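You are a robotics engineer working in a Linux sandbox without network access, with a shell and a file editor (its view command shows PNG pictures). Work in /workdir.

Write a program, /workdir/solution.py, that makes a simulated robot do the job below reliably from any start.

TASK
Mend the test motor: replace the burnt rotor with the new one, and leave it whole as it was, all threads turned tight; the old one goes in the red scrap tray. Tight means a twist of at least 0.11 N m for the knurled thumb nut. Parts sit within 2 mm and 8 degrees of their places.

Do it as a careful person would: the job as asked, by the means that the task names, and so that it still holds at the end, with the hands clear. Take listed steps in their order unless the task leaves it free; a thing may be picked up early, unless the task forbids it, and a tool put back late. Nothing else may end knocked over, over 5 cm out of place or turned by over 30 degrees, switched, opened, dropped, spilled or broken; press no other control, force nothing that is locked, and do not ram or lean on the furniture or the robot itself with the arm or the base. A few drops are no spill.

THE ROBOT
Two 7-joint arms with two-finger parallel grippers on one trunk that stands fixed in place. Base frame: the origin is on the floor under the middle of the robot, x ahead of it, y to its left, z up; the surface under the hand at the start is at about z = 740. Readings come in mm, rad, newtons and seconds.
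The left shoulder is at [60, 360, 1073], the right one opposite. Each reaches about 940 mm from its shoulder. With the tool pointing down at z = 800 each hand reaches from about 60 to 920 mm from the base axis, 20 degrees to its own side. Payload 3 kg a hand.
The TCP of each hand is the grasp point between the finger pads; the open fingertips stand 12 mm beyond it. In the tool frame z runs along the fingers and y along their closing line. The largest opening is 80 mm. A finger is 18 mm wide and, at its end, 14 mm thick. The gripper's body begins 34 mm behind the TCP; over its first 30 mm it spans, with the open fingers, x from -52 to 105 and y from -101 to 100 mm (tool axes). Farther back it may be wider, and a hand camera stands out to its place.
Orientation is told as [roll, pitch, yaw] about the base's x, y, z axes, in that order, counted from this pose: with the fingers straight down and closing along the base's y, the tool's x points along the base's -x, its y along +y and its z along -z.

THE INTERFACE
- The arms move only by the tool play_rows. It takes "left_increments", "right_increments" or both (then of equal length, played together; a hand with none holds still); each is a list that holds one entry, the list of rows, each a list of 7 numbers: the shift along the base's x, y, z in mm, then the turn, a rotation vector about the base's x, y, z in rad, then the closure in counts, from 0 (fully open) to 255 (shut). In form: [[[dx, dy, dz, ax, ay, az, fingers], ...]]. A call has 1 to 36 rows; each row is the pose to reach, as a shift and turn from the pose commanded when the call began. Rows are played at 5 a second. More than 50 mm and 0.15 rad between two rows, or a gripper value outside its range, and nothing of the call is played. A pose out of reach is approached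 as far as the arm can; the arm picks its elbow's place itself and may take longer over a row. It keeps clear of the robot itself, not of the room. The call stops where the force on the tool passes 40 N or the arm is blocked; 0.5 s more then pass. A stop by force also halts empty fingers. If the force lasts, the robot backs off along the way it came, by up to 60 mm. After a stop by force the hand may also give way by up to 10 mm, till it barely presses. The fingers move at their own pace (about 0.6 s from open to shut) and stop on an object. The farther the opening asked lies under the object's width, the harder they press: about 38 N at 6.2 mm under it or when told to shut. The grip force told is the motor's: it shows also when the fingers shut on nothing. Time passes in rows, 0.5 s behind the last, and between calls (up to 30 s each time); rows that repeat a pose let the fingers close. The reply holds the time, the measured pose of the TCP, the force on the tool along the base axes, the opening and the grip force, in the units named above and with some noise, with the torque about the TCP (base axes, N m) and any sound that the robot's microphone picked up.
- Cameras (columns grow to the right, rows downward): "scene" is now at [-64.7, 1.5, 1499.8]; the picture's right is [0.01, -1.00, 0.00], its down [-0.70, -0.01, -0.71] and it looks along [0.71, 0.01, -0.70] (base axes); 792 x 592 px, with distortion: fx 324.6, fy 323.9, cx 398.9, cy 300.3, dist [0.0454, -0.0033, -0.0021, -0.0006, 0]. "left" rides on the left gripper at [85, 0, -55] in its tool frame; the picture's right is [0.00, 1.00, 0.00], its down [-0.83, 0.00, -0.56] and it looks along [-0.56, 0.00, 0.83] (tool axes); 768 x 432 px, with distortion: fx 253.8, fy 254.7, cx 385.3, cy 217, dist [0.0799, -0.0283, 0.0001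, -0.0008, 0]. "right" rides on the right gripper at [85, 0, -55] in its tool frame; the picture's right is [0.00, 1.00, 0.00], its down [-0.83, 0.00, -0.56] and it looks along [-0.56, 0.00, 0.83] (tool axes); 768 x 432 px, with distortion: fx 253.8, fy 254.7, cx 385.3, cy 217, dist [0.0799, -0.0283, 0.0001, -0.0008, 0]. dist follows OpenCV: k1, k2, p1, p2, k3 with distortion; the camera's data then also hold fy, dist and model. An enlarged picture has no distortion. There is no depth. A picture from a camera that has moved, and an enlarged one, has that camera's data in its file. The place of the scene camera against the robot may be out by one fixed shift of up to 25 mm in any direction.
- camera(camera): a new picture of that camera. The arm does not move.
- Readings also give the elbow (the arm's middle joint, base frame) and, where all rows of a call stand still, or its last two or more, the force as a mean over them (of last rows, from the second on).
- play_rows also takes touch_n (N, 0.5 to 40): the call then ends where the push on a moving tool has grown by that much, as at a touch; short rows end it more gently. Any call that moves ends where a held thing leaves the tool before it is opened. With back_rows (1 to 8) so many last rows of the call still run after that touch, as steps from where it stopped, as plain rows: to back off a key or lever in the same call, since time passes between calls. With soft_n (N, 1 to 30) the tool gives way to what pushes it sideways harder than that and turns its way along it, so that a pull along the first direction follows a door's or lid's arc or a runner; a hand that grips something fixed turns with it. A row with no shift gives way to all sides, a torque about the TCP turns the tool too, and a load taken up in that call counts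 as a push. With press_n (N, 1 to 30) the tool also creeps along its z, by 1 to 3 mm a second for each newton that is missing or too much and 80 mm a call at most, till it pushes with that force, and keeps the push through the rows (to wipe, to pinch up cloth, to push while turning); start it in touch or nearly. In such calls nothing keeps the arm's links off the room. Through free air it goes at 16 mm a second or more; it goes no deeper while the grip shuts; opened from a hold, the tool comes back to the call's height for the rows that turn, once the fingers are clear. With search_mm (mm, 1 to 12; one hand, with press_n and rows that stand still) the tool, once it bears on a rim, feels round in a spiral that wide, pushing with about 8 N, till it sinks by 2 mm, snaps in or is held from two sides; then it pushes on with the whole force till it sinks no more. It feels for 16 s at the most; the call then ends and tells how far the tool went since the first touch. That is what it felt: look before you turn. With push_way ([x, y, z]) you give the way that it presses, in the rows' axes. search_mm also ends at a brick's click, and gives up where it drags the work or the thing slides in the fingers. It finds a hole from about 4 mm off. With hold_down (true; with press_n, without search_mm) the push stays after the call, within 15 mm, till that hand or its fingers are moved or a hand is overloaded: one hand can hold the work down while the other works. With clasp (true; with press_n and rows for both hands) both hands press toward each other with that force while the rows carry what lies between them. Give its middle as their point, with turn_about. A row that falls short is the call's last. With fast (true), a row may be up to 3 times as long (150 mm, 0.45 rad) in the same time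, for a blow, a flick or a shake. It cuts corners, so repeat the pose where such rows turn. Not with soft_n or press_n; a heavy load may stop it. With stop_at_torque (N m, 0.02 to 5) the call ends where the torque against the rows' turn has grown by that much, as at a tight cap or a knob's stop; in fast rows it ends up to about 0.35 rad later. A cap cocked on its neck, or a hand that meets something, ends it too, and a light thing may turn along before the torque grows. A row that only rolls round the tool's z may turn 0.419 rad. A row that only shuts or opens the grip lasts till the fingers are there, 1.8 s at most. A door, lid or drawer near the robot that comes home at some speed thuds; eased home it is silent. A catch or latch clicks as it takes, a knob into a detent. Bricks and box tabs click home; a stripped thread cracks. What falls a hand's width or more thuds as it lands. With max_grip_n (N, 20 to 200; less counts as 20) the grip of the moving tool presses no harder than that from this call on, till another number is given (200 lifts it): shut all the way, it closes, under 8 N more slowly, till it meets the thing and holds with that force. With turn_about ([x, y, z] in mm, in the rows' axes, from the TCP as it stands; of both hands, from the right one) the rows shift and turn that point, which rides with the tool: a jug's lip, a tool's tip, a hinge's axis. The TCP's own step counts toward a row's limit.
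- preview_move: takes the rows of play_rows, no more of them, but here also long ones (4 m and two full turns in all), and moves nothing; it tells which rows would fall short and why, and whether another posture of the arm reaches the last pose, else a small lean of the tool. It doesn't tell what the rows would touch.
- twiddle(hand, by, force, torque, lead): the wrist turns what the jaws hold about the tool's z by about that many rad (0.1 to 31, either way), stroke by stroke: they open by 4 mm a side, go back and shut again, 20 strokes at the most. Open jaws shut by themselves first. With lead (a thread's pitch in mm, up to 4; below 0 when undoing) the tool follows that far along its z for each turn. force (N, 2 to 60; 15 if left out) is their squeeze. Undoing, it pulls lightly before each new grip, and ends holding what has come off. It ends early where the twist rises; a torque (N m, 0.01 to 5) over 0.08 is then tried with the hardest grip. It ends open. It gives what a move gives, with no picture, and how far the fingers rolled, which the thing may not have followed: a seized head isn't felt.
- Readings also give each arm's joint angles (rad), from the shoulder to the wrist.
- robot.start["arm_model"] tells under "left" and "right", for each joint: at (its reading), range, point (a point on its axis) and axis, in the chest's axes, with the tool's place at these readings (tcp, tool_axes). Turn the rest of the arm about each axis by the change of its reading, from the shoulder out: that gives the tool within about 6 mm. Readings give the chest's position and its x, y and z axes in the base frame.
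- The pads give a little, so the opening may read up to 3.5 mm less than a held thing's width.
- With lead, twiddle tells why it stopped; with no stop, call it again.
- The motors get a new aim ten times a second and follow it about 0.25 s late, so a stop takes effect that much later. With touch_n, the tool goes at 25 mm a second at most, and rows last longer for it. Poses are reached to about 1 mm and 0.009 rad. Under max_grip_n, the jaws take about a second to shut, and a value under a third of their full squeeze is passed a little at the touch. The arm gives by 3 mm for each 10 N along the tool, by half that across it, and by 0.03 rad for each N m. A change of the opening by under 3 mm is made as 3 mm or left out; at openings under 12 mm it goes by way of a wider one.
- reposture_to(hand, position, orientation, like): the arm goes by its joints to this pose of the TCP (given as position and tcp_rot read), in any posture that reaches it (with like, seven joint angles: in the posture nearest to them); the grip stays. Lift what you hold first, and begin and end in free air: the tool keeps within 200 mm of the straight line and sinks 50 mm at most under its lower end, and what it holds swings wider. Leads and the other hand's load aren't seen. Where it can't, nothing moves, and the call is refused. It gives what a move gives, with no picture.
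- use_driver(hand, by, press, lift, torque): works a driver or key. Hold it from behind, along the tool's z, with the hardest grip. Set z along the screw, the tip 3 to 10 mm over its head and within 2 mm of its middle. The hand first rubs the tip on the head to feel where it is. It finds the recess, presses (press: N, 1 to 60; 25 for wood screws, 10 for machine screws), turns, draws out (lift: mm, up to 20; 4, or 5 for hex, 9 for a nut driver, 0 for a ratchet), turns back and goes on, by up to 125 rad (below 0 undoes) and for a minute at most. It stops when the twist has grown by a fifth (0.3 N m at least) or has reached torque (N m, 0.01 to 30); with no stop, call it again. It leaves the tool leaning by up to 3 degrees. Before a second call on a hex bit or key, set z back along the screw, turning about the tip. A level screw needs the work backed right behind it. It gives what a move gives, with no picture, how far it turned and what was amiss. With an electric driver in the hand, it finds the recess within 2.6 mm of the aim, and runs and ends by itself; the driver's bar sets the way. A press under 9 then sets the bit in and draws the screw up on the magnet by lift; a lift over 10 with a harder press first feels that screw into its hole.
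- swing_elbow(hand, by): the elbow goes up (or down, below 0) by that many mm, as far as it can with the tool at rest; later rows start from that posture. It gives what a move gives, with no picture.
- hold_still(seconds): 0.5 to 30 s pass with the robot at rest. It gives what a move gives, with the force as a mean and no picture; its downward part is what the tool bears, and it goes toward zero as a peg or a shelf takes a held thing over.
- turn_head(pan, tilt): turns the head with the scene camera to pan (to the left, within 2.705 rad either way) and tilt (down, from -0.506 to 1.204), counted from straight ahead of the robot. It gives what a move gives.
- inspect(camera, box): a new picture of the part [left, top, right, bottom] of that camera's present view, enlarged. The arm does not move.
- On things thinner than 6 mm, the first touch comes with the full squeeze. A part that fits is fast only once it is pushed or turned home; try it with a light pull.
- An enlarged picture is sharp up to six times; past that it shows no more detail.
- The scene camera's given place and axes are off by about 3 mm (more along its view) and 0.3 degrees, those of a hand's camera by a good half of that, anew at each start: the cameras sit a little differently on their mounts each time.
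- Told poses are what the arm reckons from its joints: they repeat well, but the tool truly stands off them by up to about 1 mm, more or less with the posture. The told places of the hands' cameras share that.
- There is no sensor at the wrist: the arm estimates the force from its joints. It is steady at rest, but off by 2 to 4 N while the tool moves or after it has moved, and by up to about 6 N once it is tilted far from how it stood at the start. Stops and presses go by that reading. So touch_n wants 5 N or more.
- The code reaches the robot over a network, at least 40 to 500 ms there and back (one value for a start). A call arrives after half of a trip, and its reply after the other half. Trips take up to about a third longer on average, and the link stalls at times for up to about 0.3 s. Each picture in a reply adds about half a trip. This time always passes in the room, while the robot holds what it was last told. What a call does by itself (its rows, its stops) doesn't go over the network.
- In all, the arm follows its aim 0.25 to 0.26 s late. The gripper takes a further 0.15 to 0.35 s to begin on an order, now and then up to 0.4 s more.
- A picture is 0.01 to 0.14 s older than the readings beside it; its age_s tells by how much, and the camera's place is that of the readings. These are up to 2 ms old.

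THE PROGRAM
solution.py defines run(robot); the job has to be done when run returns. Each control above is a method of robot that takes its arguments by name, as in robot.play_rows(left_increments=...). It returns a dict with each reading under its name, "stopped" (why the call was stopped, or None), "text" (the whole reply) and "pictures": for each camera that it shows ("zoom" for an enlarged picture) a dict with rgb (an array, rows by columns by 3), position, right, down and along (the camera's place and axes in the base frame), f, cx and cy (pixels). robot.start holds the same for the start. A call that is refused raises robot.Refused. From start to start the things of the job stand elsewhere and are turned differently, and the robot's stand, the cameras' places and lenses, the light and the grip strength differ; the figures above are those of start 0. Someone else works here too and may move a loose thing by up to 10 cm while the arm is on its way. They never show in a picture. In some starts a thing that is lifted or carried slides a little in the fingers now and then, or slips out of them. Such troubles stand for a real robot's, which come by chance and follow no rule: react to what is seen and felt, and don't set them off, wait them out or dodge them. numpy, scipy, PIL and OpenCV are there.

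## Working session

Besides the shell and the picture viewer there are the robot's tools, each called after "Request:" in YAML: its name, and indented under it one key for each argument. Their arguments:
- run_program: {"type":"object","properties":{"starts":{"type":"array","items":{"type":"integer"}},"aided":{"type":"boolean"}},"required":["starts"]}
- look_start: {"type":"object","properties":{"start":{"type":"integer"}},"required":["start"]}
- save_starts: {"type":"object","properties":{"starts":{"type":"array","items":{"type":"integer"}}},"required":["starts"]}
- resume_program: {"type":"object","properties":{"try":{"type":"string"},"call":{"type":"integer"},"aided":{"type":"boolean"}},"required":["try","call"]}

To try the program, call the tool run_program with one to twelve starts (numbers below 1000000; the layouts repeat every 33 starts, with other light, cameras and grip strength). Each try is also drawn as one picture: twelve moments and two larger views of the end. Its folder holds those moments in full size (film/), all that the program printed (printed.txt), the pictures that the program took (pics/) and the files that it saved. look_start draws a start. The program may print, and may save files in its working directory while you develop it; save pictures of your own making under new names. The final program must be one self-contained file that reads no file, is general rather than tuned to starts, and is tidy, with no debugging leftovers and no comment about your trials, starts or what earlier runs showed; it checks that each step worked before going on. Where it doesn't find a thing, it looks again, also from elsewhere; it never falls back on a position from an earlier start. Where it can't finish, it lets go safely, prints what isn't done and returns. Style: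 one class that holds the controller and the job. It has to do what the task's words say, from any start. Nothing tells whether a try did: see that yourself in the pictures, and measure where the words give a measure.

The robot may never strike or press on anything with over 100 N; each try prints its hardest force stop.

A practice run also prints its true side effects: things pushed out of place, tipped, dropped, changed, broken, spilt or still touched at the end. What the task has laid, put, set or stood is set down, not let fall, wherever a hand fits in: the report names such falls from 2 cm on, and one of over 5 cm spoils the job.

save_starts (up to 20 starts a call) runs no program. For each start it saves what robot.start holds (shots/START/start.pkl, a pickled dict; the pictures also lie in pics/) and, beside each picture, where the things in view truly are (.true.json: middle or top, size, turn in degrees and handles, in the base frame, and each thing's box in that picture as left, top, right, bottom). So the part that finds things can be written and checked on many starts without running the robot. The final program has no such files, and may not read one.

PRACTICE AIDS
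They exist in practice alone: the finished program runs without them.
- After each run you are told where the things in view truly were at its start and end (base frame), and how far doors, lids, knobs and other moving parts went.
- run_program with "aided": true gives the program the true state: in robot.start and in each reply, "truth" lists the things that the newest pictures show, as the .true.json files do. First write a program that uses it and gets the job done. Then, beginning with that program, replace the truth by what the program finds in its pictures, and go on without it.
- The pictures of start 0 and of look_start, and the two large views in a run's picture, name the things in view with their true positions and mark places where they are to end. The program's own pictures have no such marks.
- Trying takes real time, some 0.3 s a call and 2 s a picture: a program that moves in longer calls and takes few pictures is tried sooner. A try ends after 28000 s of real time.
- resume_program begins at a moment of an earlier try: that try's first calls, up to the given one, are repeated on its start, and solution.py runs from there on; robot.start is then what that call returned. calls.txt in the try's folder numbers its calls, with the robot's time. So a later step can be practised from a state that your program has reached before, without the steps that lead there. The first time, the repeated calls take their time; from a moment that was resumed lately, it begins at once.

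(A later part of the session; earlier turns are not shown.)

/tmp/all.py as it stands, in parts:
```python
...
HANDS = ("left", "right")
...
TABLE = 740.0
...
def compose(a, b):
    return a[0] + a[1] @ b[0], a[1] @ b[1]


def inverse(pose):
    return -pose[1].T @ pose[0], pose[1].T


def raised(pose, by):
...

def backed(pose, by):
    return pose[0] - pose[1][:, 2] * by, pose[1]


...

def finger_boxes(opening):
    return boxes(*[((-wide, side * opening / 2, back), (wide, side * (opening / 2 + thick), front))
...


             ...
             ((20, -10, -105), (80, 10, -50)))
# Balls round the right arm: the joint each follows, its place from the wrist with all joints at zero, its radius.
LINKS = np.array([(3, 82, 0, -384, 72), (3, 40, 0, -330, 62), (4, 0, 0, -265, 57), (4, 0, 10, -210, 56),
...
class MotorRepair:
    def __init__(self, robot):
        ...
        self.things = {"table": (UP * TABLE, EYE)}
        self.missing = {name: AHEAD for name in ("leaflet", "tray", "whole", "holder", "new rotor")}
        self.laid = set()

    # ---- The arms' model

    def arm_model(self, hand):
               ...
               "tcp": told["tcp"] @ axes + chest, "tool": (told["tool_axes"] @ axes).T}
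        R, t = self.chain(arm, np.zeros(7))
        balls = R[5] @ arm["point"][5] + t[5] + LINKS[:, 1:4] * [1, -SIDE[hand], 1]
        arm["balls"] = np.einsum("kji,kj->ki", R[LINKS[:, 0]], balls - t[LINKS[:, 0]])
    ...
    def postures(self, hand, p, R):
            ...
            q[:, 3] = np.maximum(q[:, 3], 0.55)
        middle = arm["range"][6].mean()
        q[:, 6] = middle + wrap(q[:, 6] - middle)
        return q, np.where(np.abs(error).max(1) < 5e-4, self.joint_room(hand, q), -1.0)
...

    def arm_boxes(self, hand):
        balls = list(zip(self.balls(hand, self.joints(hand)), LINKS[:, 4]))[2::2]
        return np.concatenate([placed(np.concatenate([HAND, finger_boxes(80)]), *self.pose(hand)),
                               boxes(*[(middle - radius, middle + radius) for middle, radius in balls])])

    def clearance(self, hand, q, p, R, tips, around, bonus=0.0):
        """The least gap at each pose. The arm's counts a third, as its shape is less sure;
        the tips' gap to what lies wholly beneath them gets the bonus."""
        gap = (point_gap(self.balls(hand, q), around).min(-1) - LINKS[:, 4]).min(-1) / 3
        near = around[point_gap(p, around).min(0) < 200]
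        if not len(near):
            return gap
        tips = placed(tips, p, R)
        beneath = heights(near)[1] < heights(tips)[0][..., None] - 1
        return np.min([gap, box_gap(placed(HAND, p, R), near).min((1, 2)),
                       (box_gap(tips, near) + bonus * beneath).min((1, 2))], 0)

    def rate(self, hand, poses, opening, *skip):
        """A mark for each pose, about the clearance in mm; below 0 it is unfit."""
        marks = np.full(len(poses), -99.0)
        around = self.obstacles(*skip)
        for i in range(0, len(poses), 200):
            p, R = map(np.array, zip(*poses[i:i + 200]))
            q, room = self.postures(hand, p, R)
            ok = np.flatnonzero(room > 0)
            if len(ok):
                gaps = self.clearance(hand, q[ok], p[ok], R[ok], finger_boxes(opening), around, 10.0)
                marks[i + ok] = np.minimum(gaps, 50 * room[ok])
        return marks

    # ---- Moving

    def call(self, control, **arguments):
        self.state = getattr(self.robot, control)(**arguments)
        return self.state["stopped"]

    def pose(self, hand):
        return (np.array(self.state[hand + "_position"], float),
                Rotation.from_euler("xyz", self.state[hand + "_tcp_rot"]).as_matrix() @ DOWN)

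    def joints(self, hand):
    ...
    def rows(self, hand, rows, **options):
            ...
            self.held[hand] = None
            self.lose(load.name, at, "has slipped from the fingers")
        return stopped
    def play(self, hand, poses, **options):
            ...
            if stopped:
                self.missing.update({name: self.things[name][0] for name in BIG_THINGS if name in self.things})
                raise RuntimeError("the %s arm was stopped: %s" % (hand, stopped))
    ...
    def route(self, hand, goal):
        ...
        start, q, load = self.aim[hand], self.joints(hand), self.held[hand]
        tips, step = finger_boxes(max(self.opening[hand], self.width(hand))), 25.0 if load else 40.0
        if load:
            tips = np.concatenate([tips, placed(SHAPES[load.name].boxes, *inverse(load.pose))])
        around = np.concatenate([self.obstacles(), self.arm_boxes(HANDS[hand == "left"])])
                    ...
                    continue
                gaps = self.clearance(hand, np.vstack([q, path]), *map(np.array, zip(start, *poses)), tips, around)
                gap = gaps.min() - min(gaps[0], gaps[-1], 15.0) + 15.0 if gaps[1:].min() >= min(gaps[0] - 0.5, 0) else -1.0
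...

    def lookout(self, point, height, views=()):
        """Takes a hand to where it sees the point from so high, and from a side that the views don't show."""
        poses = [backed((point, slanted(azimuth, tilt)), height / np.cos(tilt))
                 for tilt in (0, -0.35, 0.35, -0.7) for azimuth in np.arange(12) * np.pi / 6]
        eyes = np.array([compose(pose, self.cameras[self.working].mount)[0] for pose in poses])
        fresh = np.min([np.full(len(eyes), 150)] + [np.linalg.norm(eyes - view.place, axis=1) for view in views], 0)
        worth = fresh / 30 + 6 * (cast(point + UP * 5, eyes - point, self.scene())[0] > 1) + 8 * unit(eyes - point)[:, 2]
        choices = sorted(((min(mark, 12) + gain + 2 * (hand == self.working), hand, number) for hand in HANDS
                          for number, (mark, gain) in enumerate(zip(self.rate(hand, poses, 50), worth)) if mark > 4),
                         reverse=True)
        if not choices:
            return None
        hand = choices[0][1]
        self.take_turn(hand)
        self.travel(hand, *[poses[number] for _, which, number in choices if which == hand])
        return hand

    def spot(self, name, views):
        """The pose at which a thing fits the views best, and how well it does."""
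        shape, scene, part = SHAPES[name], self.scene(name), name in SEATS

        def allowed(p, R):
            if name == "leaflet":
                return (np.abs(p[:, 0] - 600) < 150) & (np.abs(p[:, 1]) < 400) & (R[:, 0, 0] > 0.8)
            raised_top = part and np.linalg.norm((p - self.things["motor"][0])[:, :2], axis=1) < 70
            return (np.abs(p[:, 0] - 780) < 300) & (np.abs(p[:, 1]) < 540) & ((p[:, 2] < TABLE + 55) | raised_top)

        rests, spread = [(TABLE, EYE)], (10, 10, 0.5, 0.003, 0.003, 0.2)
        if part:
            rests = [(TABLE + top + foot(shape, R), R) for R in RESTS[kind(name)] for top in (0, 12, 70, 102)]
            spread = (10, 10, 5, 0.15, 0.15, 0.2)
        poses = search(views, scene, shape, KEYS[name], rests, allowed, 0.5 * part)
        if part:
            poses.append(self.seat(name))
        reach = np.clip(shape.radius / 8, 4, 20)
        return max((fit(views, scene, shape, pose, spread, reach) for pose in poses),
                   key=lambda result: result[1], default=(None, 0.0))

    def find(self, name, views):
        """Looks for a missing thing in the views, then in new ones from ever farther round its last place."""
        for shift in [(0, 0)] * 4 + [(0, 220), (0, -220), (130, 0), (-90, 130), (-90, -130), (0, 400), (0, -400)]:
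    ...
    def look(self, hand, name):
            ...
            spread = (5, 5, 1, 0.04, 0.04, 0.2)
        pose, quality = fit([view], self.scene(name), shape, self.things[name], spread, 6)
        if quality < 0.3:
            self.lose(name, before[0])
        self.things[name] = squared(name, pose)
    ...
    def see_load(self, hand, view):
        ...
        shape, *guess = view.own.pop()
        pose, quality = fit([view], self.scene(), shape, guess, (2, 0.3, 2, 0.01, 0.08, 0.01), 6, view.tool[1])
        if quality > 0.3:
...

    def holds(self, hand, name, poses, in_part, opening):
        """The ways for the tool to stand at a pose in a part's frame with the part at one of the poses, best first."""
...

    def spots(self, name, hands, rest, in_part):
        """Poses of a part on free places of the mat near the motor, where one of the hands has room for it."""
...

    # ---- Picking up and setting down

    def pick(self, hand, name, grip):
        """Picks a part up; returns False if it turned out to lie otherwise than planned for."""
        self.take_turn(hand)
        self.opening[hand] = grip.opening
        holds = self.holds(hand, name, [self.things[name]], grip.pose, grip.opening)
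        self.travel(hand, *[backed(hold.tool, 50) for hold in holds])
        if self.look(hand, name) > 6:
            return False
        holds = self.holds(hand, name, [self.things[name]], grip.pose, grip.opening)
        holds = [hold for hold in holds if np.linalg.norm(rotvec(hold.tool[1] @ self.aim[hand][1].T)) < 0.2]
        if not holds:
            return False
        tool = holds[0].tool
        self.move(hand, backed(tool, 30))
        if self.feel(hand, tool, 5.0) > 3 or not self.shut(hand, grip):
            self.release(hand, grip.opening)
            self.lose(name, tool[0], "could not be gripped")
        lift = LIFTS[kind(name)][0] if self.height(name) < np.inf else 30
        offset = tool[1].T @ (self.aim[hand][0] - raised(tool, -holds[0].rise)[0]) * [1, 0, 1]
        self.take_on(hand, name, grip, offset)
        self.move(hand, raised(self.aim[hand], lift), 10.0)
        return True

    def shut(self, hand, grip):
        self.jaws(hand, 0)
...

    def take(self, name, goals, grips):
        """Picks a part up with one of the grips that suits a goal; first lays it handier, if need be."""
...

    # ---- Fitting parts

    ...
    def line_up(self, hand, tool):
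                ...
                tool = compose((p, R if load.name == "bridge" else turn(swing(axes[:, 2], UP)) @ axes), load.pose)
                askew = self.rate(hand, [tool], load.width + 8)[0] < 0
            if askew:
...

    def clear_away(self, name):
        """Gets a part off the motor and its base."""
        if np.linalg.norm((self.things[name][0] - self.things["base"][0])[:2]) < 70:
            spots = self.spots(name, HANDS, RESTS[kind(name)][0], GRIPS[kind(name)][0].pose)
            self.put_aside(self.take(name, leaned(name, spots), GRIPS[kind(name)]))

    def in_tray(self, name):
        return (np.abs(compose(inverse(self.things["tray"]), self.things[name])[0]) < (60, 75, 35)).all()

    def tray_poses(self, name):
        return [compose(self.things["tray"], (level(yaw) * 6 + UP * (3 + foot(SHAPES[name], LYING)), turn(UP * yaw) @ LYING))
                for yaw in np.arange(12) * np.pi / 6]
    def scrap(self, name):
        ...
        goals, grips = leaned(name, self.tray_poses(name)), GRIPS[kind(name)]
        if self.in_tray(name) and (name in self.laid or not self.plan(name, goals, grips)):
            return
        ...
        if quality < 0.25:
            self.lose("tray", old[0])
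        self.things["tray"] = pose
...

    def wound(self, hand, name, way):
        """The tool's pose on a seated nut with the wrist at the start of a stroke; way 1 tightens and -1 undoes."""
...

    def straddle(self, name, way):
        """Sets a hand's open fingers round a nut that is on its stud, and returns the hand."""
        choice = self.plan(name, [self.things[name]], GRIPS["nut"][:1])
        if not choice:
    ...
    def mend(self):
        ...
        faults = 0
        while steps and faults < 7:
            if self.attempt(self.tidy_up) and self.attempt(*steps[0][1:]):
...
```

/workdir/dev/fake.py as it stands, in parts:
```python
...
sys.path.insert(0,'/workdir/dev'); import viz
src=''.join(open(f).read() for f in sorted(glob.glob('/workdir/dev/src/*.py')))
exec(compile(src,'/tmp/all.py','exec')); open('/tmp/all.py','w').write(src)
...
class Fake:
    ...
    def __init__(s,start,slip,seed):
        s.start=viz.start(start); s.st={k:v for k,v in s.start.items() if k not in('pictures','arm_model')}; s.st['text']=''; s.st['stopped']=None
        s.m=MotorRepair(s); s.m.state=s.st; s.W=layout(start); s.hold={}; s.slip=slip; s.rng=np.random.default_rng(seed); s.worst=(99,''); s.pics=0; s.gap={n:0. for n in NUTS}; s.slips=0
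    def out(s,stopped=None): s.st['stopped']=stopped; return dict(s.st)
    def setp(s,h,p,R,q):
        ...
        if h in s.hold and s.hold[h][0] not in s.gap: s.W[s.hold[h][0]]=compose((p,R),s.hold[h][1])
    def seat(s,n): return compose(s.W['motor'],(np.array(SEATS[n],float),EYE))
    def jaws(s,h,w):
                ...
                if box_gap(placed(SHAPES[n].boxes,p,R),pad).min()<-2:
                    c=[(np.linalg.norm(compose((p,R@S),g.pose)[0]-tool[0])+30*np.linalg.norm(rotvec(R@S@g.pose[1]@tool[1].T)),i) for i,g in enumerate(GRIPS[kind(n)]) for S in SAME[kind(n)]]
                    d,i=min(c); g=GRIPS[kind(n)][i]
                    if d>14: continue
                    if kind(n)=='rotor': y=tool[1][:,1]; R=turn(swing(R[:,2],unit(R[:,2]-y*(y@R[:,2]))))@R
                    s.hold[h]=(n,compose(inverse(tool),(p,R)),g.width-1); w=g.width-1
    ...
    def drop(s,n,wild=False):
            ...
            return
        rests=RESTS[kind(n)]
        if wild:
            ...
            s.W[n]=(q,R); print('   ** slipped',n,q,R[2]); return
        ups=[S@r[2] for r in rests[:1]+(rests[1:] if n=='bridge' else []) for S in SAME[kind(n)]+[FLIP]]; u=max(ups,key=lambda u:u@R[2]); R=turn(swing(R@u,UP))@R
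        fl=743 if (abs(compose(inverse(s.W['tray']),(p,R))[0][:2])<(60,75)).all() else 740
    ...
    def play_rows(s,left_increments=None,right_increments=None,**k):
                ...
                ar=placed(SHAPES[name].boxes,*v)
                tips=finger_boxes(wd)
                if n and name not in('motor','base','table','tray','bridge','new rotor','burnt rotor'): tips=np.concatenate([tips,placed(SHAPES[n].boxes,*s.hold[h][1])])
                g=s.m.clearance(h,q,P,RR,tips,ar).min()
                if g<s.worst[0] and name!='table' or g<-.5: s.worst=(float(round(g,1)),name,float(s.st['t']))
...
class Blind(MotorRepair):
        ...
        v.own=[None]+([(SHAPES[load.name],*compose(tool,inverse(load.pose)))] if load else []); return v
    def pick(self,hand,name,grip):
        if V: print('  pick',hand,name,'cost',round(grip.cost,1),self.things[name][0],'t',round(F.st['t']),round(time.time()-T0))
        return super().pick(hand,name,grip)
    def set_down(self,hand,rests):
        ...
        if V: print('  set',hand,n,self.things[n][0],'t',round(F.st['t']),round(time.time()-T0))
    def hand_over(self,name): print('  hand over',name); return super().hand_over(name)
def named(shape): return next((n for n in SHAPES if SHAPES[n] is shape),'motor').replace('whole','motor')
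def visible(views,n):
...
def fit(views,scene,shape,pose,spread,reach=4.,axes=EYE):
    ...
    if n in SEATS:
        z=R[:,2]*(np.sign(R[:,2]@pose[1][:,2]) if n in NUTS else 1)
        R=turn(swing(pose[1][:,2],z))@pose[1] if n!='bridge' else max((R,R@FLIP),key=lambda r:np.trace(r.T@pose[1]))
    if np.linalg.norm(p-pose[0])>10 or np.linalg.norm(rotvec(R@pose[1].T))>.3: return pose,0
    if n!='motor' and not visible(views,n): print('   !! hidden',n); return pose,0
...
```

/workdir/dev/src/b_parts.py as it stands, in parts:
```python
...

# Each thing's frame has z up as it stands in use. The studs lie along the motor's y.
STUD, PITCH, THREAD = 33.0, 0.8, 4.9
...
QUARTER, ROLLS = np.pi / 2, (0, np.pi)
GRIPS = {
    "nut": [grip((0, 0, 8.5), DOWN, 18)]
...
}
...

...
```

```bash
cd /workdir/dev; cat > ed.py <<'EOF'
def sub(f,a,b,cnt=1):
    s=open(f).read(); assert a in s,(f,a); open(f,'w').write(s.replace(a,b,cnt))
def between(f,a,b,new):
    s=open(f).read(); i=s.index(a); j=s.index(b,i) if b else len(s); open(f,'w').write(s[:i]+new+s[j:])
A,P,S,C,D,E=('/workdir/dev/src/'+n+'.py' for n in ('a_head','b_parts','b_sight','c_motion','d_look','e_handle'))
EOF
python - <<'EOF'
from ed import *
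between(P,'GRIPS = {','# How far each kind','''GRIPS = {
    "nut": [grip((0, 0, 8.5), DOWN, 18)]
    + [pinch((0, 0, 1.5), 5, 0, tilt, roll, 18, 1) for tilt in np.arange(1, 19) * np.pi / 18 for roll in ROLLS]
    + [pinch((0, 0, 0), 5, 0, QUARTER, roll + QUARTER, 13, 3) for roll in ROLLS],
    "rotor": [grip((2, 0, 44), slanted(0, np.pi / 4), 14)] + usable("new rotor", [
        pinch((0, 0, z), 0, 0, QUARTER + tilt, roll, width, 1 + abs(z) / 15 + 4 * abs(skew) + 2 * abs(tilt), skew)
        for z, width in ((0, 28), (10, 28), (-10, 28), (39, 14), (-36, 10)) for roll in ROLLS
        for skew in (0, 0.2, -0.2, 0.4, -0.4, 0.6, -0.6) for tilt in (0, 0.25, -0.25, 0.5, -0.5, 0.8, -0.8)])
    + [pinch((0, 0, 0.5), 19, 0, QUARTER, roll + QUARTER, 49, 7, skew) for roll in ROLLS for skew in (0, 0.2, -0.2)],
    "bridge": usable("bridge", [
        pinch((0, y, -4), 4, QUARTER, tilt, roll, 24, 3 * abs(np.sin(tilt / 2)) + abs(y) / 10)
        for y in (0, 15, -15, 28, -28) for tilt in np.arange(-7, 9) * np.pi / 8 for roll in ROLLS])
    + [pinch((0, 0, -26), 8, side, tilt, roll, 50, 2)
       for side in ROLLS for tilt in np.arange(1.1, 3.2, 0.17) for roll in ROLLS]
    + [pinch((0, 0, -2.5), 4, side + tilt, QUARTER, roll + QUARTER, 11, 3)
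       for side in ROLLS for tilt in (0, 0.3, -0.3) for roll in ROLLS],
}
# The ways each kind of part lies on a flat top, each with a grip that takes it on towards the first of them.
RESTS = {"nut": [(EYE, GRIPS["nut"][0]), (LYING, pinch((0, 0, 1.5), 5, 0, 0.7, 0, 18, 1)),
                 (DOWN, pinch((0, 0, 1.5), 5, 0, 2.27, 0, 18, 1))],
         "rotor": [(LYING, GRIPS["rotor"][0])],
         "bridge": [(EYE, GRIPS["bridge"][0])]
         + [(turn([0, -1.43 * np.cos(side), 0]), pinch((0, 0, -26), 8, side, 1.1, np.pi, 50, 2)) for side in ROLLS]
         + [(DOWN, pinch((0, 0, -26), 8, 0, 2.63, np.pi, 50, 2))]}
''')
sub(P,"# Each thing's frame",'''def usable(name, grips):
    """Those of the grips in which the part is in the way of neither hand nor fingers, the cheapest first."""
    def gap(grip):
        return box_gap(placed(hand_boxes(grip.width + 4), *grip.shut), SHAPES[name].boxes).min()

    return sorted((grip for grip in grips if gap(grip) > 0.2), key=lambda grip: grip.cost)


# Each thing's frame''')
between(A,'def finger_boxes','# Balls round','''def hand_boxes(opening):
    """The hand with its camera and, after these, the fingers, in the tool frame."""
    return boxes(((-24, -101, -60), (24, 101, -34)), ((-33, -101, -126), (33, 101, -60)),
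                 ((-52, -25, -100), (-20, 25, -45)), ((62, -22, -85), (105, 22, -34)), ((20, -10, -105), (80, 10, -50)),
                 *[((-wide, side * opening / 2, back), (wide, side * (opening / 2 + thick), front)) for side in (-1, 1)
                   for wide, thick, back, front in ((9, 14, -8, 12), (10, 21, -20, -8), (11, 27, -34, -20))])


# How far each of those boxes is kept over a top.
HEADROOM = np.repeat([4.0, 1.5], [5, 6])
''')
sub(A,'''def backed(pose, by):
    return pose[0] - pose[1][:, 2] * by, pose[1]''','''def backed(pose, by):
    return pose[0] - pose[1][..., 2] * by, pose[1]''')
sub(A,'''    return a[0] + a[1] @ b[0], a[1] @ b[1]
''','''    return a[0] + a[1] @ b[0], a[1] @ b[1]


def stacked(poses):
    """Many poses as one pair of arrays."""
    return tuple(map(np.array, zip(*poses)))
''')
between(C,'    def arm_boxes','    # ---- Moving','''    def arm_boxes(self, hand):
        balls = list(zip(self.balls(hand, self.joints(hand)), LINKS[:, 4]))[2::2]
        return np.concatenate([placed(hand_boxes(80), *self.pose(hand)),
                               boxes(*[(middle - radius, middle + radius) for middle, radius in balls])])

    def arm_gap(self, hand, q, around):
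        """The arm's least gap in each posture; it counts a third, as the arm's shape is less sure."""
        return (point_gap(self.balls(hand, q), around).min(-1) - LINKS[:, 4]).min(-1) / 3

    @staticmethod
    def tool_gap(shape, p, R, around, bonus=0.0):
        """The least gap of boxes that ride with the tool at each pose; one to what lies wholly beneath gets the bonus."""
        near = around[point_gap(p, around).min(0) < 200]
        if not len(near):
            return np.full(len(p), 99.0)
        shape = placed(shape, p, R)
        beneath = heights(near)[1] < heights(shape)[0][..., None] - 1
        return (box_gap(shape, near) + bonus * beneath).min((1, 2))

    def rate(self, hand, poses, opening, *skip, least=0.0):
        """A mark for each of the tool's poses, about the clearance in mm, and the wrist's angle there."""
        p, R = poses
        marks, wrists, around = np.full(len(p), -99.0), np.zeros(len(p)), self.obstacles(*skip)
        for i in range(0, len(p), 200):
            gaps = self.tool_gap(hand_boxes(opening), p[i:i + 200], R[i:i + 200], around, 10.0)
            ok = np.flatnonzero(gaps > least)
            if len(ok):
                q, room = self.postures(hand, p[i + ok], R[i + ok])
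                reach = np.minimum(self.arm_gap(hand, q, around), 50 * room)
                marks[i + ok], wrists[i + ok] = np.where(reach > 1, np.minimum(gaps[ok], reach), -99), q[:, 6]
        return marks, wrists

    def rate_with_ways(self, hand, poses, opening, *skip, least=0.0):
        """Like rate, but for the ways to each pose as well, along the tool and from above."""
        marks, wrists = self.rate(hand, poses, opening, *skip, least=least)
        ok = np.flatnonzero(marks > least)
        tools = poses[0][ok], poses[1][ok]
        ways = [np.concatenate(parts) for parts in zip(backed(tools, 25), backed(tools, 50), raised(tools, 40))]
        marks[ok] = np.minimum(marks[ok], self.rate(hand, ways, opening, *skip, least=least)[0].reshape(3, -1).min(0))
        return marks, wrists

''')
sub(C,'''        tips, step = finger_boxes(max(self.opening[hand], self.width(hand))), 25.0 if load else 40.0
        if load:
            tips = np.concatenate([tips, placed(SHAPES[load.name].boxes, *inverse(load.pose))])''','''        shape, step = hand_boxes(max(self.opening[hand], self.width(hand))), 25.0 if load else 40.0
        if load:
            shape = np.concatenate([shape, placed(SHAPES[load.name].boxes, *inverse(load.pose))])''')
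sub(C,'''                gaps = self.clearance(hand, np.vstack([q, path]), *map(np.array, zip(start, *poses)), tips, around)''',
'''                gaps = np.minimum(self.arm_gap(hand, np.vstack([q, path]), around),
                                  self.tool_gap(shape, *stacked([start] + poses), around))''')
sub(C,'''        self.laid = set()
''','''        self.laid = set()
        self.failed = []
''')
sub(C,'''self.missing = {name: AHEAD for''','''self.missing = {name: (AHEAD, EYE) for''')
sub(C,'''            self.lose(load.name, at, "has slipped from the fingers")''','''            self.lose(load.name, compose((at, axes), inverse(load.pose)), "has slipped from the fingers")''')
sub(C,'''{name: self.things[name][0] for name in BIG''','''{name: self.things[name] for name in BIG''')
sub(C,'''        R, t = self.chain(arm, np.zeros(7))
''','''        arm["middle"] = arm["range"][6].mean()
        R, t = self.chain(arm, np.zeros(7))
''')
sub(C,'''        middle = arm["range"][6].mean()
        q[:, 6] = middle + wrap(q[:, 6] - middle)''','''        q[:, 6] = arm["middle"] + wrap(q[:, 6] - arm["middle"])''')

between(D,'    def lookout','    def seat(','''    def lookout(self, point, height, views=()):
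        """Takes a hand to where it sees the point from so high, and from a side that the views don't show."""
        poses = [backed((point, slanted(azimuth, tilt)), height / np.cos(tilt))
                 for tilt in (0, -0.35, 0.35, -0.7) for azimuth in np.arange(12) * np.pi / 6]
        eyes = compose(stacked(poses), self.cameras[self.working].mount)[0]
        fresh = np.min([np.full(len(eyes), 150)] + [np.linalg.norm(eyes - view.place, axis=1) for view in views], 0)
        worth = fresh / 30 + 8 * (cast(point + UP * 5, eyes - point, self.scene())[0] > 1) + 8 * unit(eyes - point)[:, 2]
        choices = []
        for hand in HANDS:
            marks, wrists = self.rate(hand, stacked(poses), 50)
            gains = np.minimum(marks, 12) + worth + 2 * (hand == self.working) - np.abs(wrists - self.joints(hand)[6]) / 3
            choices += [(gains[number], hand, number) for number in np.flatnonzero(marks > 4)]
        if not choices:
            return None
        hand = max(choices)[1]
        self.take_turn(hand)
        self.travel(hand, *[poses[number] for _, which, number in sorted(choices, reverse=True) if which == hand])
        return hand

    def settled(self, name, pose):
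        """The pose nearest to the given one in which a part lies flat on what is under it."""
        p, R = squared(name, pose)
        rest = max((rest for rest, _ in RESTS[kind(name)]), key=lambda rest: rest[2] @ R[2])
        R = turn(swing(R @ rest[2], UP)) @ R
        depth = cast(p + UP * 6, -UP[None], self.scene(name))[0][0]
        return raised((p, R), 6 - min(depth, p[2] + 6 - TABLE) + foot(SHAPES[name], R))

    def spot(self, name, views, near=AHEAD, within=600):
        """Poses near a place at which a thing may lie, each with how well it fits the views; the best first."""
        shape, scene, around = SHAPES[name], self.scene(name), self.obstacles(name)

        def allowed(p, R):
            if name == "leaflet":
                return (np.abs(p[:, 0] - 600) < 150) & (np.abs(p[:, 1]) < 400) & (R[:, 0, 0] > 0.8)
            on_motor = name in SEATS and np.linalg.norm((p - self.things["motor"][0])[:, :2], axis=1) < 70
            return ((np.abs(p[:, :2] - (780, 0)) < (300, 540)).all(1) & ((p[:, 2] < TABLE + 55) | on_motor)
                    & (np.linalg.norm((p - near)[:, :2], axis=1) < within))

        def sunk(pose):
            pieces = placed(shape.boxes, *pose)
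            return (point_gap(pieces[:, 0], around).min(1) < pieces[:, 1].min(1) - 5).any()

        if name not in SEATS:
            found = [fit(views, scene, shape, pose, (10, 10, 0.5, 0.003, 0.003, 0.2), np.clip(shape.radius / 8, 4, 20))
                     for pose in search(views, scene, shape, KEYS[name], [(TABLE, EYE)], allowed, 0)]
            return sorted(found, key=lambda result: -result[1])
        rests = [(TABLE + top + foot(shape, R), R) for R, _ in RESTS[kind(name)] for top in (0, 12, 70, 102)]
        poses = search(views, scene, shape, KEYS[name], rests, allowed, 0.5)
        if kind(name) != "bridge":
            poses += [(p, R @ DOWN) for p, R in poses]
        found = []
        for pose in poses:
            loose, quality = fit(views, scene, shape, pose, (10, 10, 5, 0.15, 0.15, 0.2), 6)
            flat, flat_quality = fit(views, scene, shape, self.settled(name, loose), (10, 10, 0.5, 0.02, 0.02, 0.2), 4)
            pose, quality = (flat, flat_quality) if flat_quality > quality - 0.05 else (loose, quality - 0.05)
            found.append((pose, quality / (1 + sunk(pose))))
        if allowed(self.seat(name)[0][None], None)[0]:
            found.append(fit(views, scene, shape, raised(self.seat(name), 3), (2, 2, 5, 0.1, 0.1, 0.05), 6))
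        return sorted(found, key=lambda result: -result[1])

    def find(self, name, views):
        """Looks for a missing thing in the views, then in new ones from ever farther round its last place.
        What seems to be a part is looked at from close by before it is believed."""
        last, radius, checked = self.missing[name][0], SHAPES[name].radius, []
        for shift in [(0, 0)] * 4 + [(0, 220), (0, -220), (130, 0), (-90, 130), (-90, -130), (0, 400), (0, -400)]:
            found = self.spot(name, views[-3:]) if len(views) > 1 else []
            if found and name in SEATS:
                place = max(found, key=lambda result: result[1] - np.linalg.norm(result[0][0] - last) / 2000
                            - sum(0.3 for old in checked if np.linalg.norm(result[0][0] - old) < radius))[0][0]
                checked.append(place)
                hand = self.lookout(place, 100, views[-2:])
                close = [self.picture(hand, place, 2 * radius + 50)] if hand else []
                found = self.spot(name, close + views[-2:], place, radius + 20)
            if found and found[0][1] > 0.4:
                return found[0][0]
            point = np.clip(last + (*shift, 0), (620, -420, TABLE), (900, 420, TABLE))
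            hand = self.lookout(point, 200 if name in SEATS else 340, views)
            if hand:
                views.append(self.picture(hand))
        raise RuntimeError("the %s is nowhere to be seen" % name)

    def find_missing(self):
        views = [] if set(self.missing) <= set(SEATS) else self.survey()
        for name in list(self.missing):
            p, R = self.find(name, views)
            before = self.missing.pop(name)[1]
            if name in ("bridge", "whole") and np.trace(before.T @ R @ FLIP) > np.trace(before.T @ R):
                R = R @ FLIP
            if name == "whole":
                self.things.update(base=(p, R), motor=(p, R))
                self.working = "left" if p[1] > 0 else "right"
                self.things.update({part: self.seat(part) for part in SEATS if part != "new rotor"})
            else:
                self.things[name] = squared(name, (p, R)) if name in SEATS else (p, R)

    def lose(self, name, pose, why="is not where it was"):
        self.things.pop(name, None)
        self.missing[name] = pose
        raise RuntimeError("the %s %s" % (name, why))

''')
sub(D,'''        pose, quality = fit([view], self.scene(name), shape, self.things[name], spread, 6)
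        if quality < 0.3:
            self.lose(name, before[0])''','''        pose, quality = fit([view], self.scene(name), shape, self.things[name], spread, 6)
        if quality < 0.35:
            self.lose(name, before)''')
sub(D,'''guess, (2, 0.3, 2, 0.01, 0.08, 0.01), 6''','''guess, (1, 0.3, 2, 0.01, 0.08, 0.01), 6''')

between(E,'    def holds(','    def spots(','''    def holds(self, hand, name, poses, in_part, opening, wrist, least=0.0):
        """The ways for the tool to stand at a pose in a part's frame with the part at one of the poses, best first;
        the wrist comes from the given angle. Where the top under the part is in the way, the tool stays higher."""
        same, taking = SAME[kind(name)], poses[0] is self.things.get(name)
        numbers = np.repeat(np.arange(len(poses)), len(same))
        p, R = stacked(poses)
        floor = (p[:, 2] + (R[:, 2] @ SHAPES[name].ends.reshape(-1, 3).T).min(1))[numbers]
        parts = p[numbers], (R[:, None] @ same).reshape(-1, 3, 3)
        p, R = compose(parts, in_part)
        tops = np.where(HEADROOM < 2, floor[:, None], TABLE)
        rise = np.maximum((tops + HEADROOM - heights(placed(hand_boxes(opening), p, R))[0]).max(1), 0)
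        way = UP - R[:, :, 1] * R[:, 2:, 1] * taking
        shifts = way * (rise / np.maximum(way[:, 2], 0.1))[:, None]
        fit_for = np.flatnonzero((R[:, 2, 2] < -0.54) & (rise < (7 if taking else 12)))
        found = []
        for batch in (fit_for[i:i + 100] for i in range(0, len(fit_for), 100)):
            marks, wrists = self.rate_with_ways(hand, ((p + shifts)[batch], R[batch]), opening, name, least=least)
            for i, mark, angle in zip(batch, np.minimum(marks, 12), wrists):
                tool = p[i] + shifts[i], R[i]
                mark -= sum(5 for old in self.failed if np.linalg.norm(old[0] - tool[0]) + 40 * np.abs(old[1] - R[i]).max() < 12)
                if mark > least:
                    cost = rise[i] / 3 + 3 * numbers[i] / len(poses) + abs(angle - wrist) * (0.3 if taking else 0.8)
                    found.append(SimpleNamespace(tool=tool, shift=shifts[i], part=(parts[0][i], parts[1][i]),
                                                 number=numbers[i], mark=mark, cost=cost, wrist=angle))
            if any(hold.mark > 9 for hold in found):
                break
        return sorted(found, key=lambda hold: hold.cost - hold.mark)

    def picks(self, hand, name, grip, least=-3.0):
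        """The holds for taking a part up. An upright nut is taken with the wrist ready to screw it on."""
        pose, wrist = self.things[name], self.joints(hand)[6]
        if grip is GRIPS["nut"][0]:
            wrist = self.wound_wrist(hand, 1)
        holds = self.holds(hand, name, [pose], grip.pose, grip.opening, wrist, least)
        if grip.pose[1] is not grip.shut[1] and np.abs(grip.pose[1] - grip.shut[1]).max() > 0.01:
            around = self.obstacles(name, "table")
            holds = [hold for hold in holds if box_gap(
                placed(SHAPES[name].boxes, *compose(hold.tool, inverse(grip.shut))), around).min() > least - 4]
        return holds

    def plan(self, name, goals, grips, least):
        """The hand and the grip that serve best to take a part to one of the goals, or None."""
        best, best_worth = None, -np.inf
        for grip in sorted(grips, key=lambda grip: grip.cost):
            for hand in sorted(HANDS, key=lambda hand: hand != self.working):
                cost = grip.cost + 2 * (hand != self.working)
                if 9 - cost < best_worth:
                    continue
                for pick in self.picks(hand, name, grip, max(least, best_worth + cost))[:1]:
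                    for put in self.holds(hand, name, goals, grip.shut, grip.width + 12, pick.wrist)[:1]:
                        worth = min(pick.mark, put.mark) - cost - pick.cost - put.cost / 2
                        if worth > best_worth:
                            best, best_worth = (hand, grip), worth
        return best

''')
between(E,'    def spots(','    # ---- Picking up','''    def spots(self, name, hands, rest, in_part, start):
        """Poses of a part on free places of the mat, near its start and the motor, where a hand has room for it."""
        shape = SHAPES[name]
        grid = np.array([(x, y, TABLE) for x in range(600, 930, 30) for y in range(-480, 481, 30)])
        grid = grid[point_gap(grid, self.obstacles("table", name)).min(1) > shape.radius + 30]
        cost = np.linalg.norm(grid - start, axis=1) + np.linalg.norm(grid - self.things["motor"][0], axis=1) / 2
        if name != "new rotor" and "new rotor" in self.things:
            cost += 2 * np.maximum(180 - np.linalg.norm(grid - self.things["new rotor"][0], axis=1), 0)
        grid, found = grid[cost.argsort()] + UP * foot(shape, rest), []
        yaws = turn(np.outer(np.arange(12) * np.pi / 6, UP)) @ rest
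        for i in range(0, len(grid), 8):
            poses = [(p, R) for p in grid[i:i + 8] for R in yaws]
            tools = raised(compose(stacked(poses), in_part), 8)
            marks = np.max([self.rate_with_ways(hand, tools, 50, name, least=4)[0] for hand in hands], 0)
            found += [(mark, pose) for mark, pose in zip(marks, poses) if mark > 4]
            if sum(mark > 9 for mark, _ in found) >= 24:
                break
        enough = min(max((mark for mark, _ in found), default=0) - 2, 9)
        return [pose for mark, pose in found if mark > enough][:36]

''')
between(E,'    def pick(self','    def shut(','''    def pick(self, hand, name, grip):
        """Picks a part up; returns False if it turned out to lie otherwise than planned for."""
        self.take_turn(hand)
        self.opening[hand] = grip.opening
        self.travel(hand, *[backed(hold.tool, 50) for hold in self.picks(hand, name, grip)])
        if self.look(hand, name) > 6:
            return False
        turns = [(np.linalg.norm(rotvec(hold.tool[1] @ self.aim[hand][1].T)), hold) for hold in self.picks(hand, name, grip)]
        hold = max((entry for entry in turns if entry[0] < 0.3), key=lambda entry: entry[1].mark - 10 * entry[0], default=[None])[-1]
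        if not hold:
            return False
        self.move(hand, backed(hold.tool, 30))
        if self.feel(hand, hold.tool, 5.0) > 3 or not self.shut(hand, grip):
            self.failed.append(hold.tool)
            self.release(hand, grip.opening)
            self.lose(name, self.things[name], "could not be gripped")
        lift = LIFTS[kind(name)][0] if self.height(name) < 25 else 30
        self.take_on(hand, name, grip, hold.tool[1].T @ (self.aim[hand][0] - hold.tool[0] + hold.shift) * [1, 0, 1])
        self.move(hand, raised(self.aim[hand], lift), 10.0)
        return True

''')
between(E,'    def take(self','    # ---- Fitting parts','''    def next_move(self, name, goals, grips):
        """The hand and grip for taking a part to a goal, or else those for laying it handier, with the poses for that."""
        stages = []
        for least in (3.0, -3.0):
            direct = self.plan(name, goals, grips, least)
            if direct:
                return *direct, None
            if not stages:
                able = [hand for hand in HANDS if any(self.holds(hand, name, goals, g.shut, g.opening, 0) for g in grips)]
                stages = [self.spots(name, able if rest is RESTS[kind(name)][0][0] and able else HANDS, rest, onward.pose,
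                                     self.things[name][0]) for rest, onward in RESTS[kind(name)]]
            for spots in filter(None, stages):
                staged = self.plan(name, leaned(name, spots), GRIPS[kind(name)], least)
                if staged:
                    return *staged, spots
        raise RuntimeError("the %s lies where no hand can take it" % name)

    def take(self, name, goals, grips):
        """Picks a part up with one of the grips that suits a goal, and returns the hand."""
        for _ in range(8):
            hand, grip, spots = self.next_move(name, goals, grips)
            if self.pick(hand, name, grip):
                if not spots:
                    return hand
                self.set_down(hand, spots)
        raise RuntimeError("the %s can't be taken in hand" % name)

    def puts(self, hand, goals):
        load = self.held[hand]
        return self.holds(hand, load.name, goals, load.pose, load.width + 12, self.joints(hand)[6]) if goals else []

    def bring(self, hand, goals, height):
        """Carries the held part to so high over the best of the goals, and returns the hold for that."""
        self.take_turn(hand)
        holds = self.puts(hand, goals)
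        return holds[self.travel(hand, *[raised(hold.tool, height) for hold in holds])]

    def set_down(self, hand, rests):
        """Sets the held part down by feel, so that it comes to lie in one of the poses, and looks at it."""
        load = self.held[hand]
        hold = self.bring(hand, leaned(load.name, rests), 30)
        self.look_at_load(hand)
        tool = raised(compose(hold.part, load.pose), hold.shift[2])
        self.move(hand, raised(tool, 12), 15.0)
        self.feel(hand, raised(tool, -1))
        self.things[load.name] = squared(load.name, rests[hold.number % len(rests)])
        self.laid.add(load.name)
        self.release(hand, load.width + 12)
        self.look(hand, load.name)

    def put_aside(self, hand):
        """Sets the held part down on a free place, as upright as the grip allows."""
        load = self.held[hand]
        for rest, onward in RESTS[kind(load.name)]:
            spots = self.spots(load.name, [hand], rest, onward.pose, self.aim[hand][0])
            if self.puts(hand, leaned(load.name, spots)):
                return self.set_down(hand, spots)
        raise RuntimeError("there is no place to set the %s down" % load.name)

''')
sub(E,'askew = self.rate(hand, [tool], load.width + 8)[0] < 0','askew = self.rate(hand, stacked([tool]), load.width + 8)[0][0] < 0')
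between(E,'    def clear_away','    def tray_poses','''    def clear_away(self, name):
        """Gets a part off the motor and its base, and out of the tray."""
        if np.linalg.norm((self.things[name][0] - self.things["base"][0])[:2]) < 70 or self.in_tray(name):
            rest, onward = RESTS[kind(name)][0]
            spots = self.spots(name, HANDS, rest, onward.pose, self.things[name][0])
            self.put_aside(self.take(name, leaned(name, spots), GRIPS[kind(name)]))

    def in_tray(self, name):
        return (np.abs(compose(inverse(self.things["tray"]), self.things[name])[0]) < (60, 75, 35)).all()

''')
sub(E,'not self.plan(name, goals, grips))','not self.plan(name, goals, grips, 3.0))')
sub(E,'self.lose("tray", old[0])','self.lose("tray", old)')
between(E,'    def wound(','    def straddle','''    def wound_wrist(self, hand, way):
        """The wrist's angle at the start of a stroke; way 1 tightens and -1 undoes."""
        arm = self.arms[hand]
        return arm["middle"] - way * STROKE / 2 * np.sign(arm["axis"][6] @ arm["tool"][:, 2])

    def wound(self, hand, name, way):
        """The tool's pose on a seated nut at the start of a stroke."""
        p = compose(self.seat(name), GRIPS["nut"][0].pose)[0]
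        q = self.postures(hand, p[None], DOWN[None])[0][0]
        return p, upright((self.wound_wrist(hand, way) - q[6]) * self.miss(hand, q, p, DOWN)[1][6, 5])

''')
sub(E,'GRIPS["nut"][:1])','GRIPS["nut"][:1], -3.0)')
sub(E,'self.lose(name, tool[0], "could not be gripped")\n        return hand','self.lose(name, self.things[name], "could not be gripped")\n        return hand')
sub(E,'faults < 7','faults < 10')
sub(E,"        if grip.pose[1] is not grip.shut[1] and np.abs(grip.pose[1] - grip.shut[1]).max() > 0.01:","        if not np.allclose(grip.pose[1], grip.shut[1]):")
# stand-in
F='/workdir/dev/fake.py'
sub(F,"rests=RESTS[kind(n)]","rests=[r for r,_ in RESTS[kind(n)]]")
sub(F,"ups=[S@r[2] for r in rests[:1]+(rests[1:] if n=='bridge' else []) for S in SAME[kind(n)]+[FLIP]]","ups=[S@r[2] for r in rests for S in SAME[kind(n)]]")
sub(F,"tips=finger_boxes(wd)","tips=hand_boxes(wd)")
sub(F,"g=s.m.clearance(h,q,P,RR,tips,ar).min()","g=min(s.m.tool_gap(tips,P,RR,ar).min(),s.m.arm_gap(h,q,ar).min())")
between(F,"                    c=[(np.linalg","                    if kind(n)=='rotor'","""                    g=s.grip
                    if np.linalg.norm(compose((p,R),g.pose)[0]-p)+14<np.linalg.norm(tool[0]-p): continue
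""")
sub(F,"s.slips=0\n","s.slips=0; s.grip=GRIPS['nut'][0]\n")
sub(F,"        return super().pick(hand,name,grip)","        F.grip=grip; r=super().pick(hand,name,grip); F.grip=GRIPS['nut'][0]; return r")
sub(F,"self.things[name][0],'t',round(F.st['t']),round(time.time()-T0))\n        F","self.things[name][0],self.things[name][1][2],'mark',[round(h.mark,1) for h in self.picks(hand,name,grip)[:1]],'t',round(F.st['t']),round(time.time()-T0))\n        F")
sub(F,"    def hand_over(self,name): print('  hand over',name); return super().hand_over(name)\n","")
sub(F,"z=R[:,2]*(np.sign(R[:,2]@pose[1][:,2]) if n in NUTS else 1)","z=R[:,2]")
sub(F,"if np.linalg.norm(p-pose[0])>10 or np.linalg.norm(rotvec(R@pose[1].T))>.3:","if np.linalg.norm(p-pose[0])>10 or np.linalg.norm(rotvec(R@pose[1].T))>.3 or n in SEATS and R[:,2]@F.W[n][1][:,2]<.9:")
EOF
export OMP_NUM_THREADS=1; timeout 500 python fake.py -v 0 20 2>&1 | cut -c1-160
```

```text
== start 0
  set right left nut [ 810.1 -209.9  746.4] t 82 1
  set right right nut [ 810.4 -269.5  746.9] t 153 2
  pick right bridge cost 0.0 [ 720.  -119.8  842.4] [0. 0. 1.] mark [np.float64(10.9)] t 153 3
  set right bridge [ 839.7 -360.   772.4] t 176 3
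  pick right burnt rotor cost 0.0 [ 720.1 -120.3  792.3] [0. 0. 1.] mark [np.float64(2.7)] t 176 6
  set right burnt rotor [725.  108.7 757.6] t 198 6
  pick right new rotor cost 7 [624.2 -67.5 754.4] [ 1. -0. -0.] mark [np.float64(10.6)] t 198 8
   !! touch right new rotor -1.0 [625.8 -65.8 773.1] holding None
Trouble: the new rotor is not where it was
  pick right new rotor cost 1.0 [ 660.  -419.9  754. ] [ 1. -0. -0.] mark [np.float64(11.4)] t 231 9
  set right new rotor [ 689.6 -420.   753.7] t 248 9
  pick right new rotor cost 0.0 [ 689.6 -420.   753.7] [ 1.  0. -0.] mark [np.float64(10.0)] t 248 9
  pick right bridge cost 0.0 [ 839.7 -360.   772.4] [0. 0. 1.] mark [np.float64(12.0)] t 275 9
  pick right left nut cost 0.0 [ 810.1 -209.9  746.4] [0. 0. 1.] mark [np.float64(12.0)] t 298 10
  pick right right nut cost 0.0 [ 810.4 -269.5  746.9] [0. 0. 1.] mark [np.float64(12.0)] t 397 11
The motor is mended.
    0 OK sim 500 cpu 11 pics 45 slips 0 worst (-1.0, 'new rotor', 200.7)
== start 20
  set right left nut [ 840.2 -299.6  746.7] t 82 2
  set right right nut [ 780.4 -330.4  746.4] t 168 3
  pick right bridge cost 0.0 [769.8 -70.2 841.3] [0. 0. 1.] mark [np.float64(10.9)] t 168 3
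  set right bridge [ 690.6 -359.4  772.2] t 190 4
  pick right burnt rotor cost 0.0 [770.1 -69.8 792.3] [0. 0. 1.] mark [np.float64(2.7)] t 190 7
  set right burnt rotor [775.5 158.6 757. ] t 212 7
  pick left new rotor cost 7 [758.5  48.1 754.3] [ 1. -0.  0.] mark [np.float64(7.9)] t 212 8
Trouble: the new rotor is not where it was
  pick left new rotor cost 1.0 [750.3 330.5 754.2] [1. 0. 0.] mark [np.float64(12.0)] t 249 9
  set left new rotor [689.9 329.4 753.5] t 275 9
  pick left new rotor cost 1.0 [689.9 329.4 753.5] [ 1. -0.  0.] mark [np.float64(11.5)] t 275 9
  set left new rotor [689.5 330.  754.1] t 288 10
  pick left new rotor cost 0.0 [689.5 330.  754.1] [ 1. -0.  0.] mark [np.float64(10.0)] t 288 10
  pick right bridge cost 0.0 [ 690.6 -359.4  772.2] [0. 0. 1.] mark [np.float64(12.0)] t 313 10
  pick right left nut cost 0.0 [ 840.2 -299.6  746.7] [0. 0. 1.] mark [np.float64(12.0)] t 342 10
  pick right right nut cost 0.0 [ 780.4 -330.4  746.4] [0. 0. 1.] mark [np.float64(12.0)] t 441 11
The motor is mended.
    20 OK sim 561 cpu 12 pics 48 slips 0 worst (-0.0, 'new rotor', 222.8)
```

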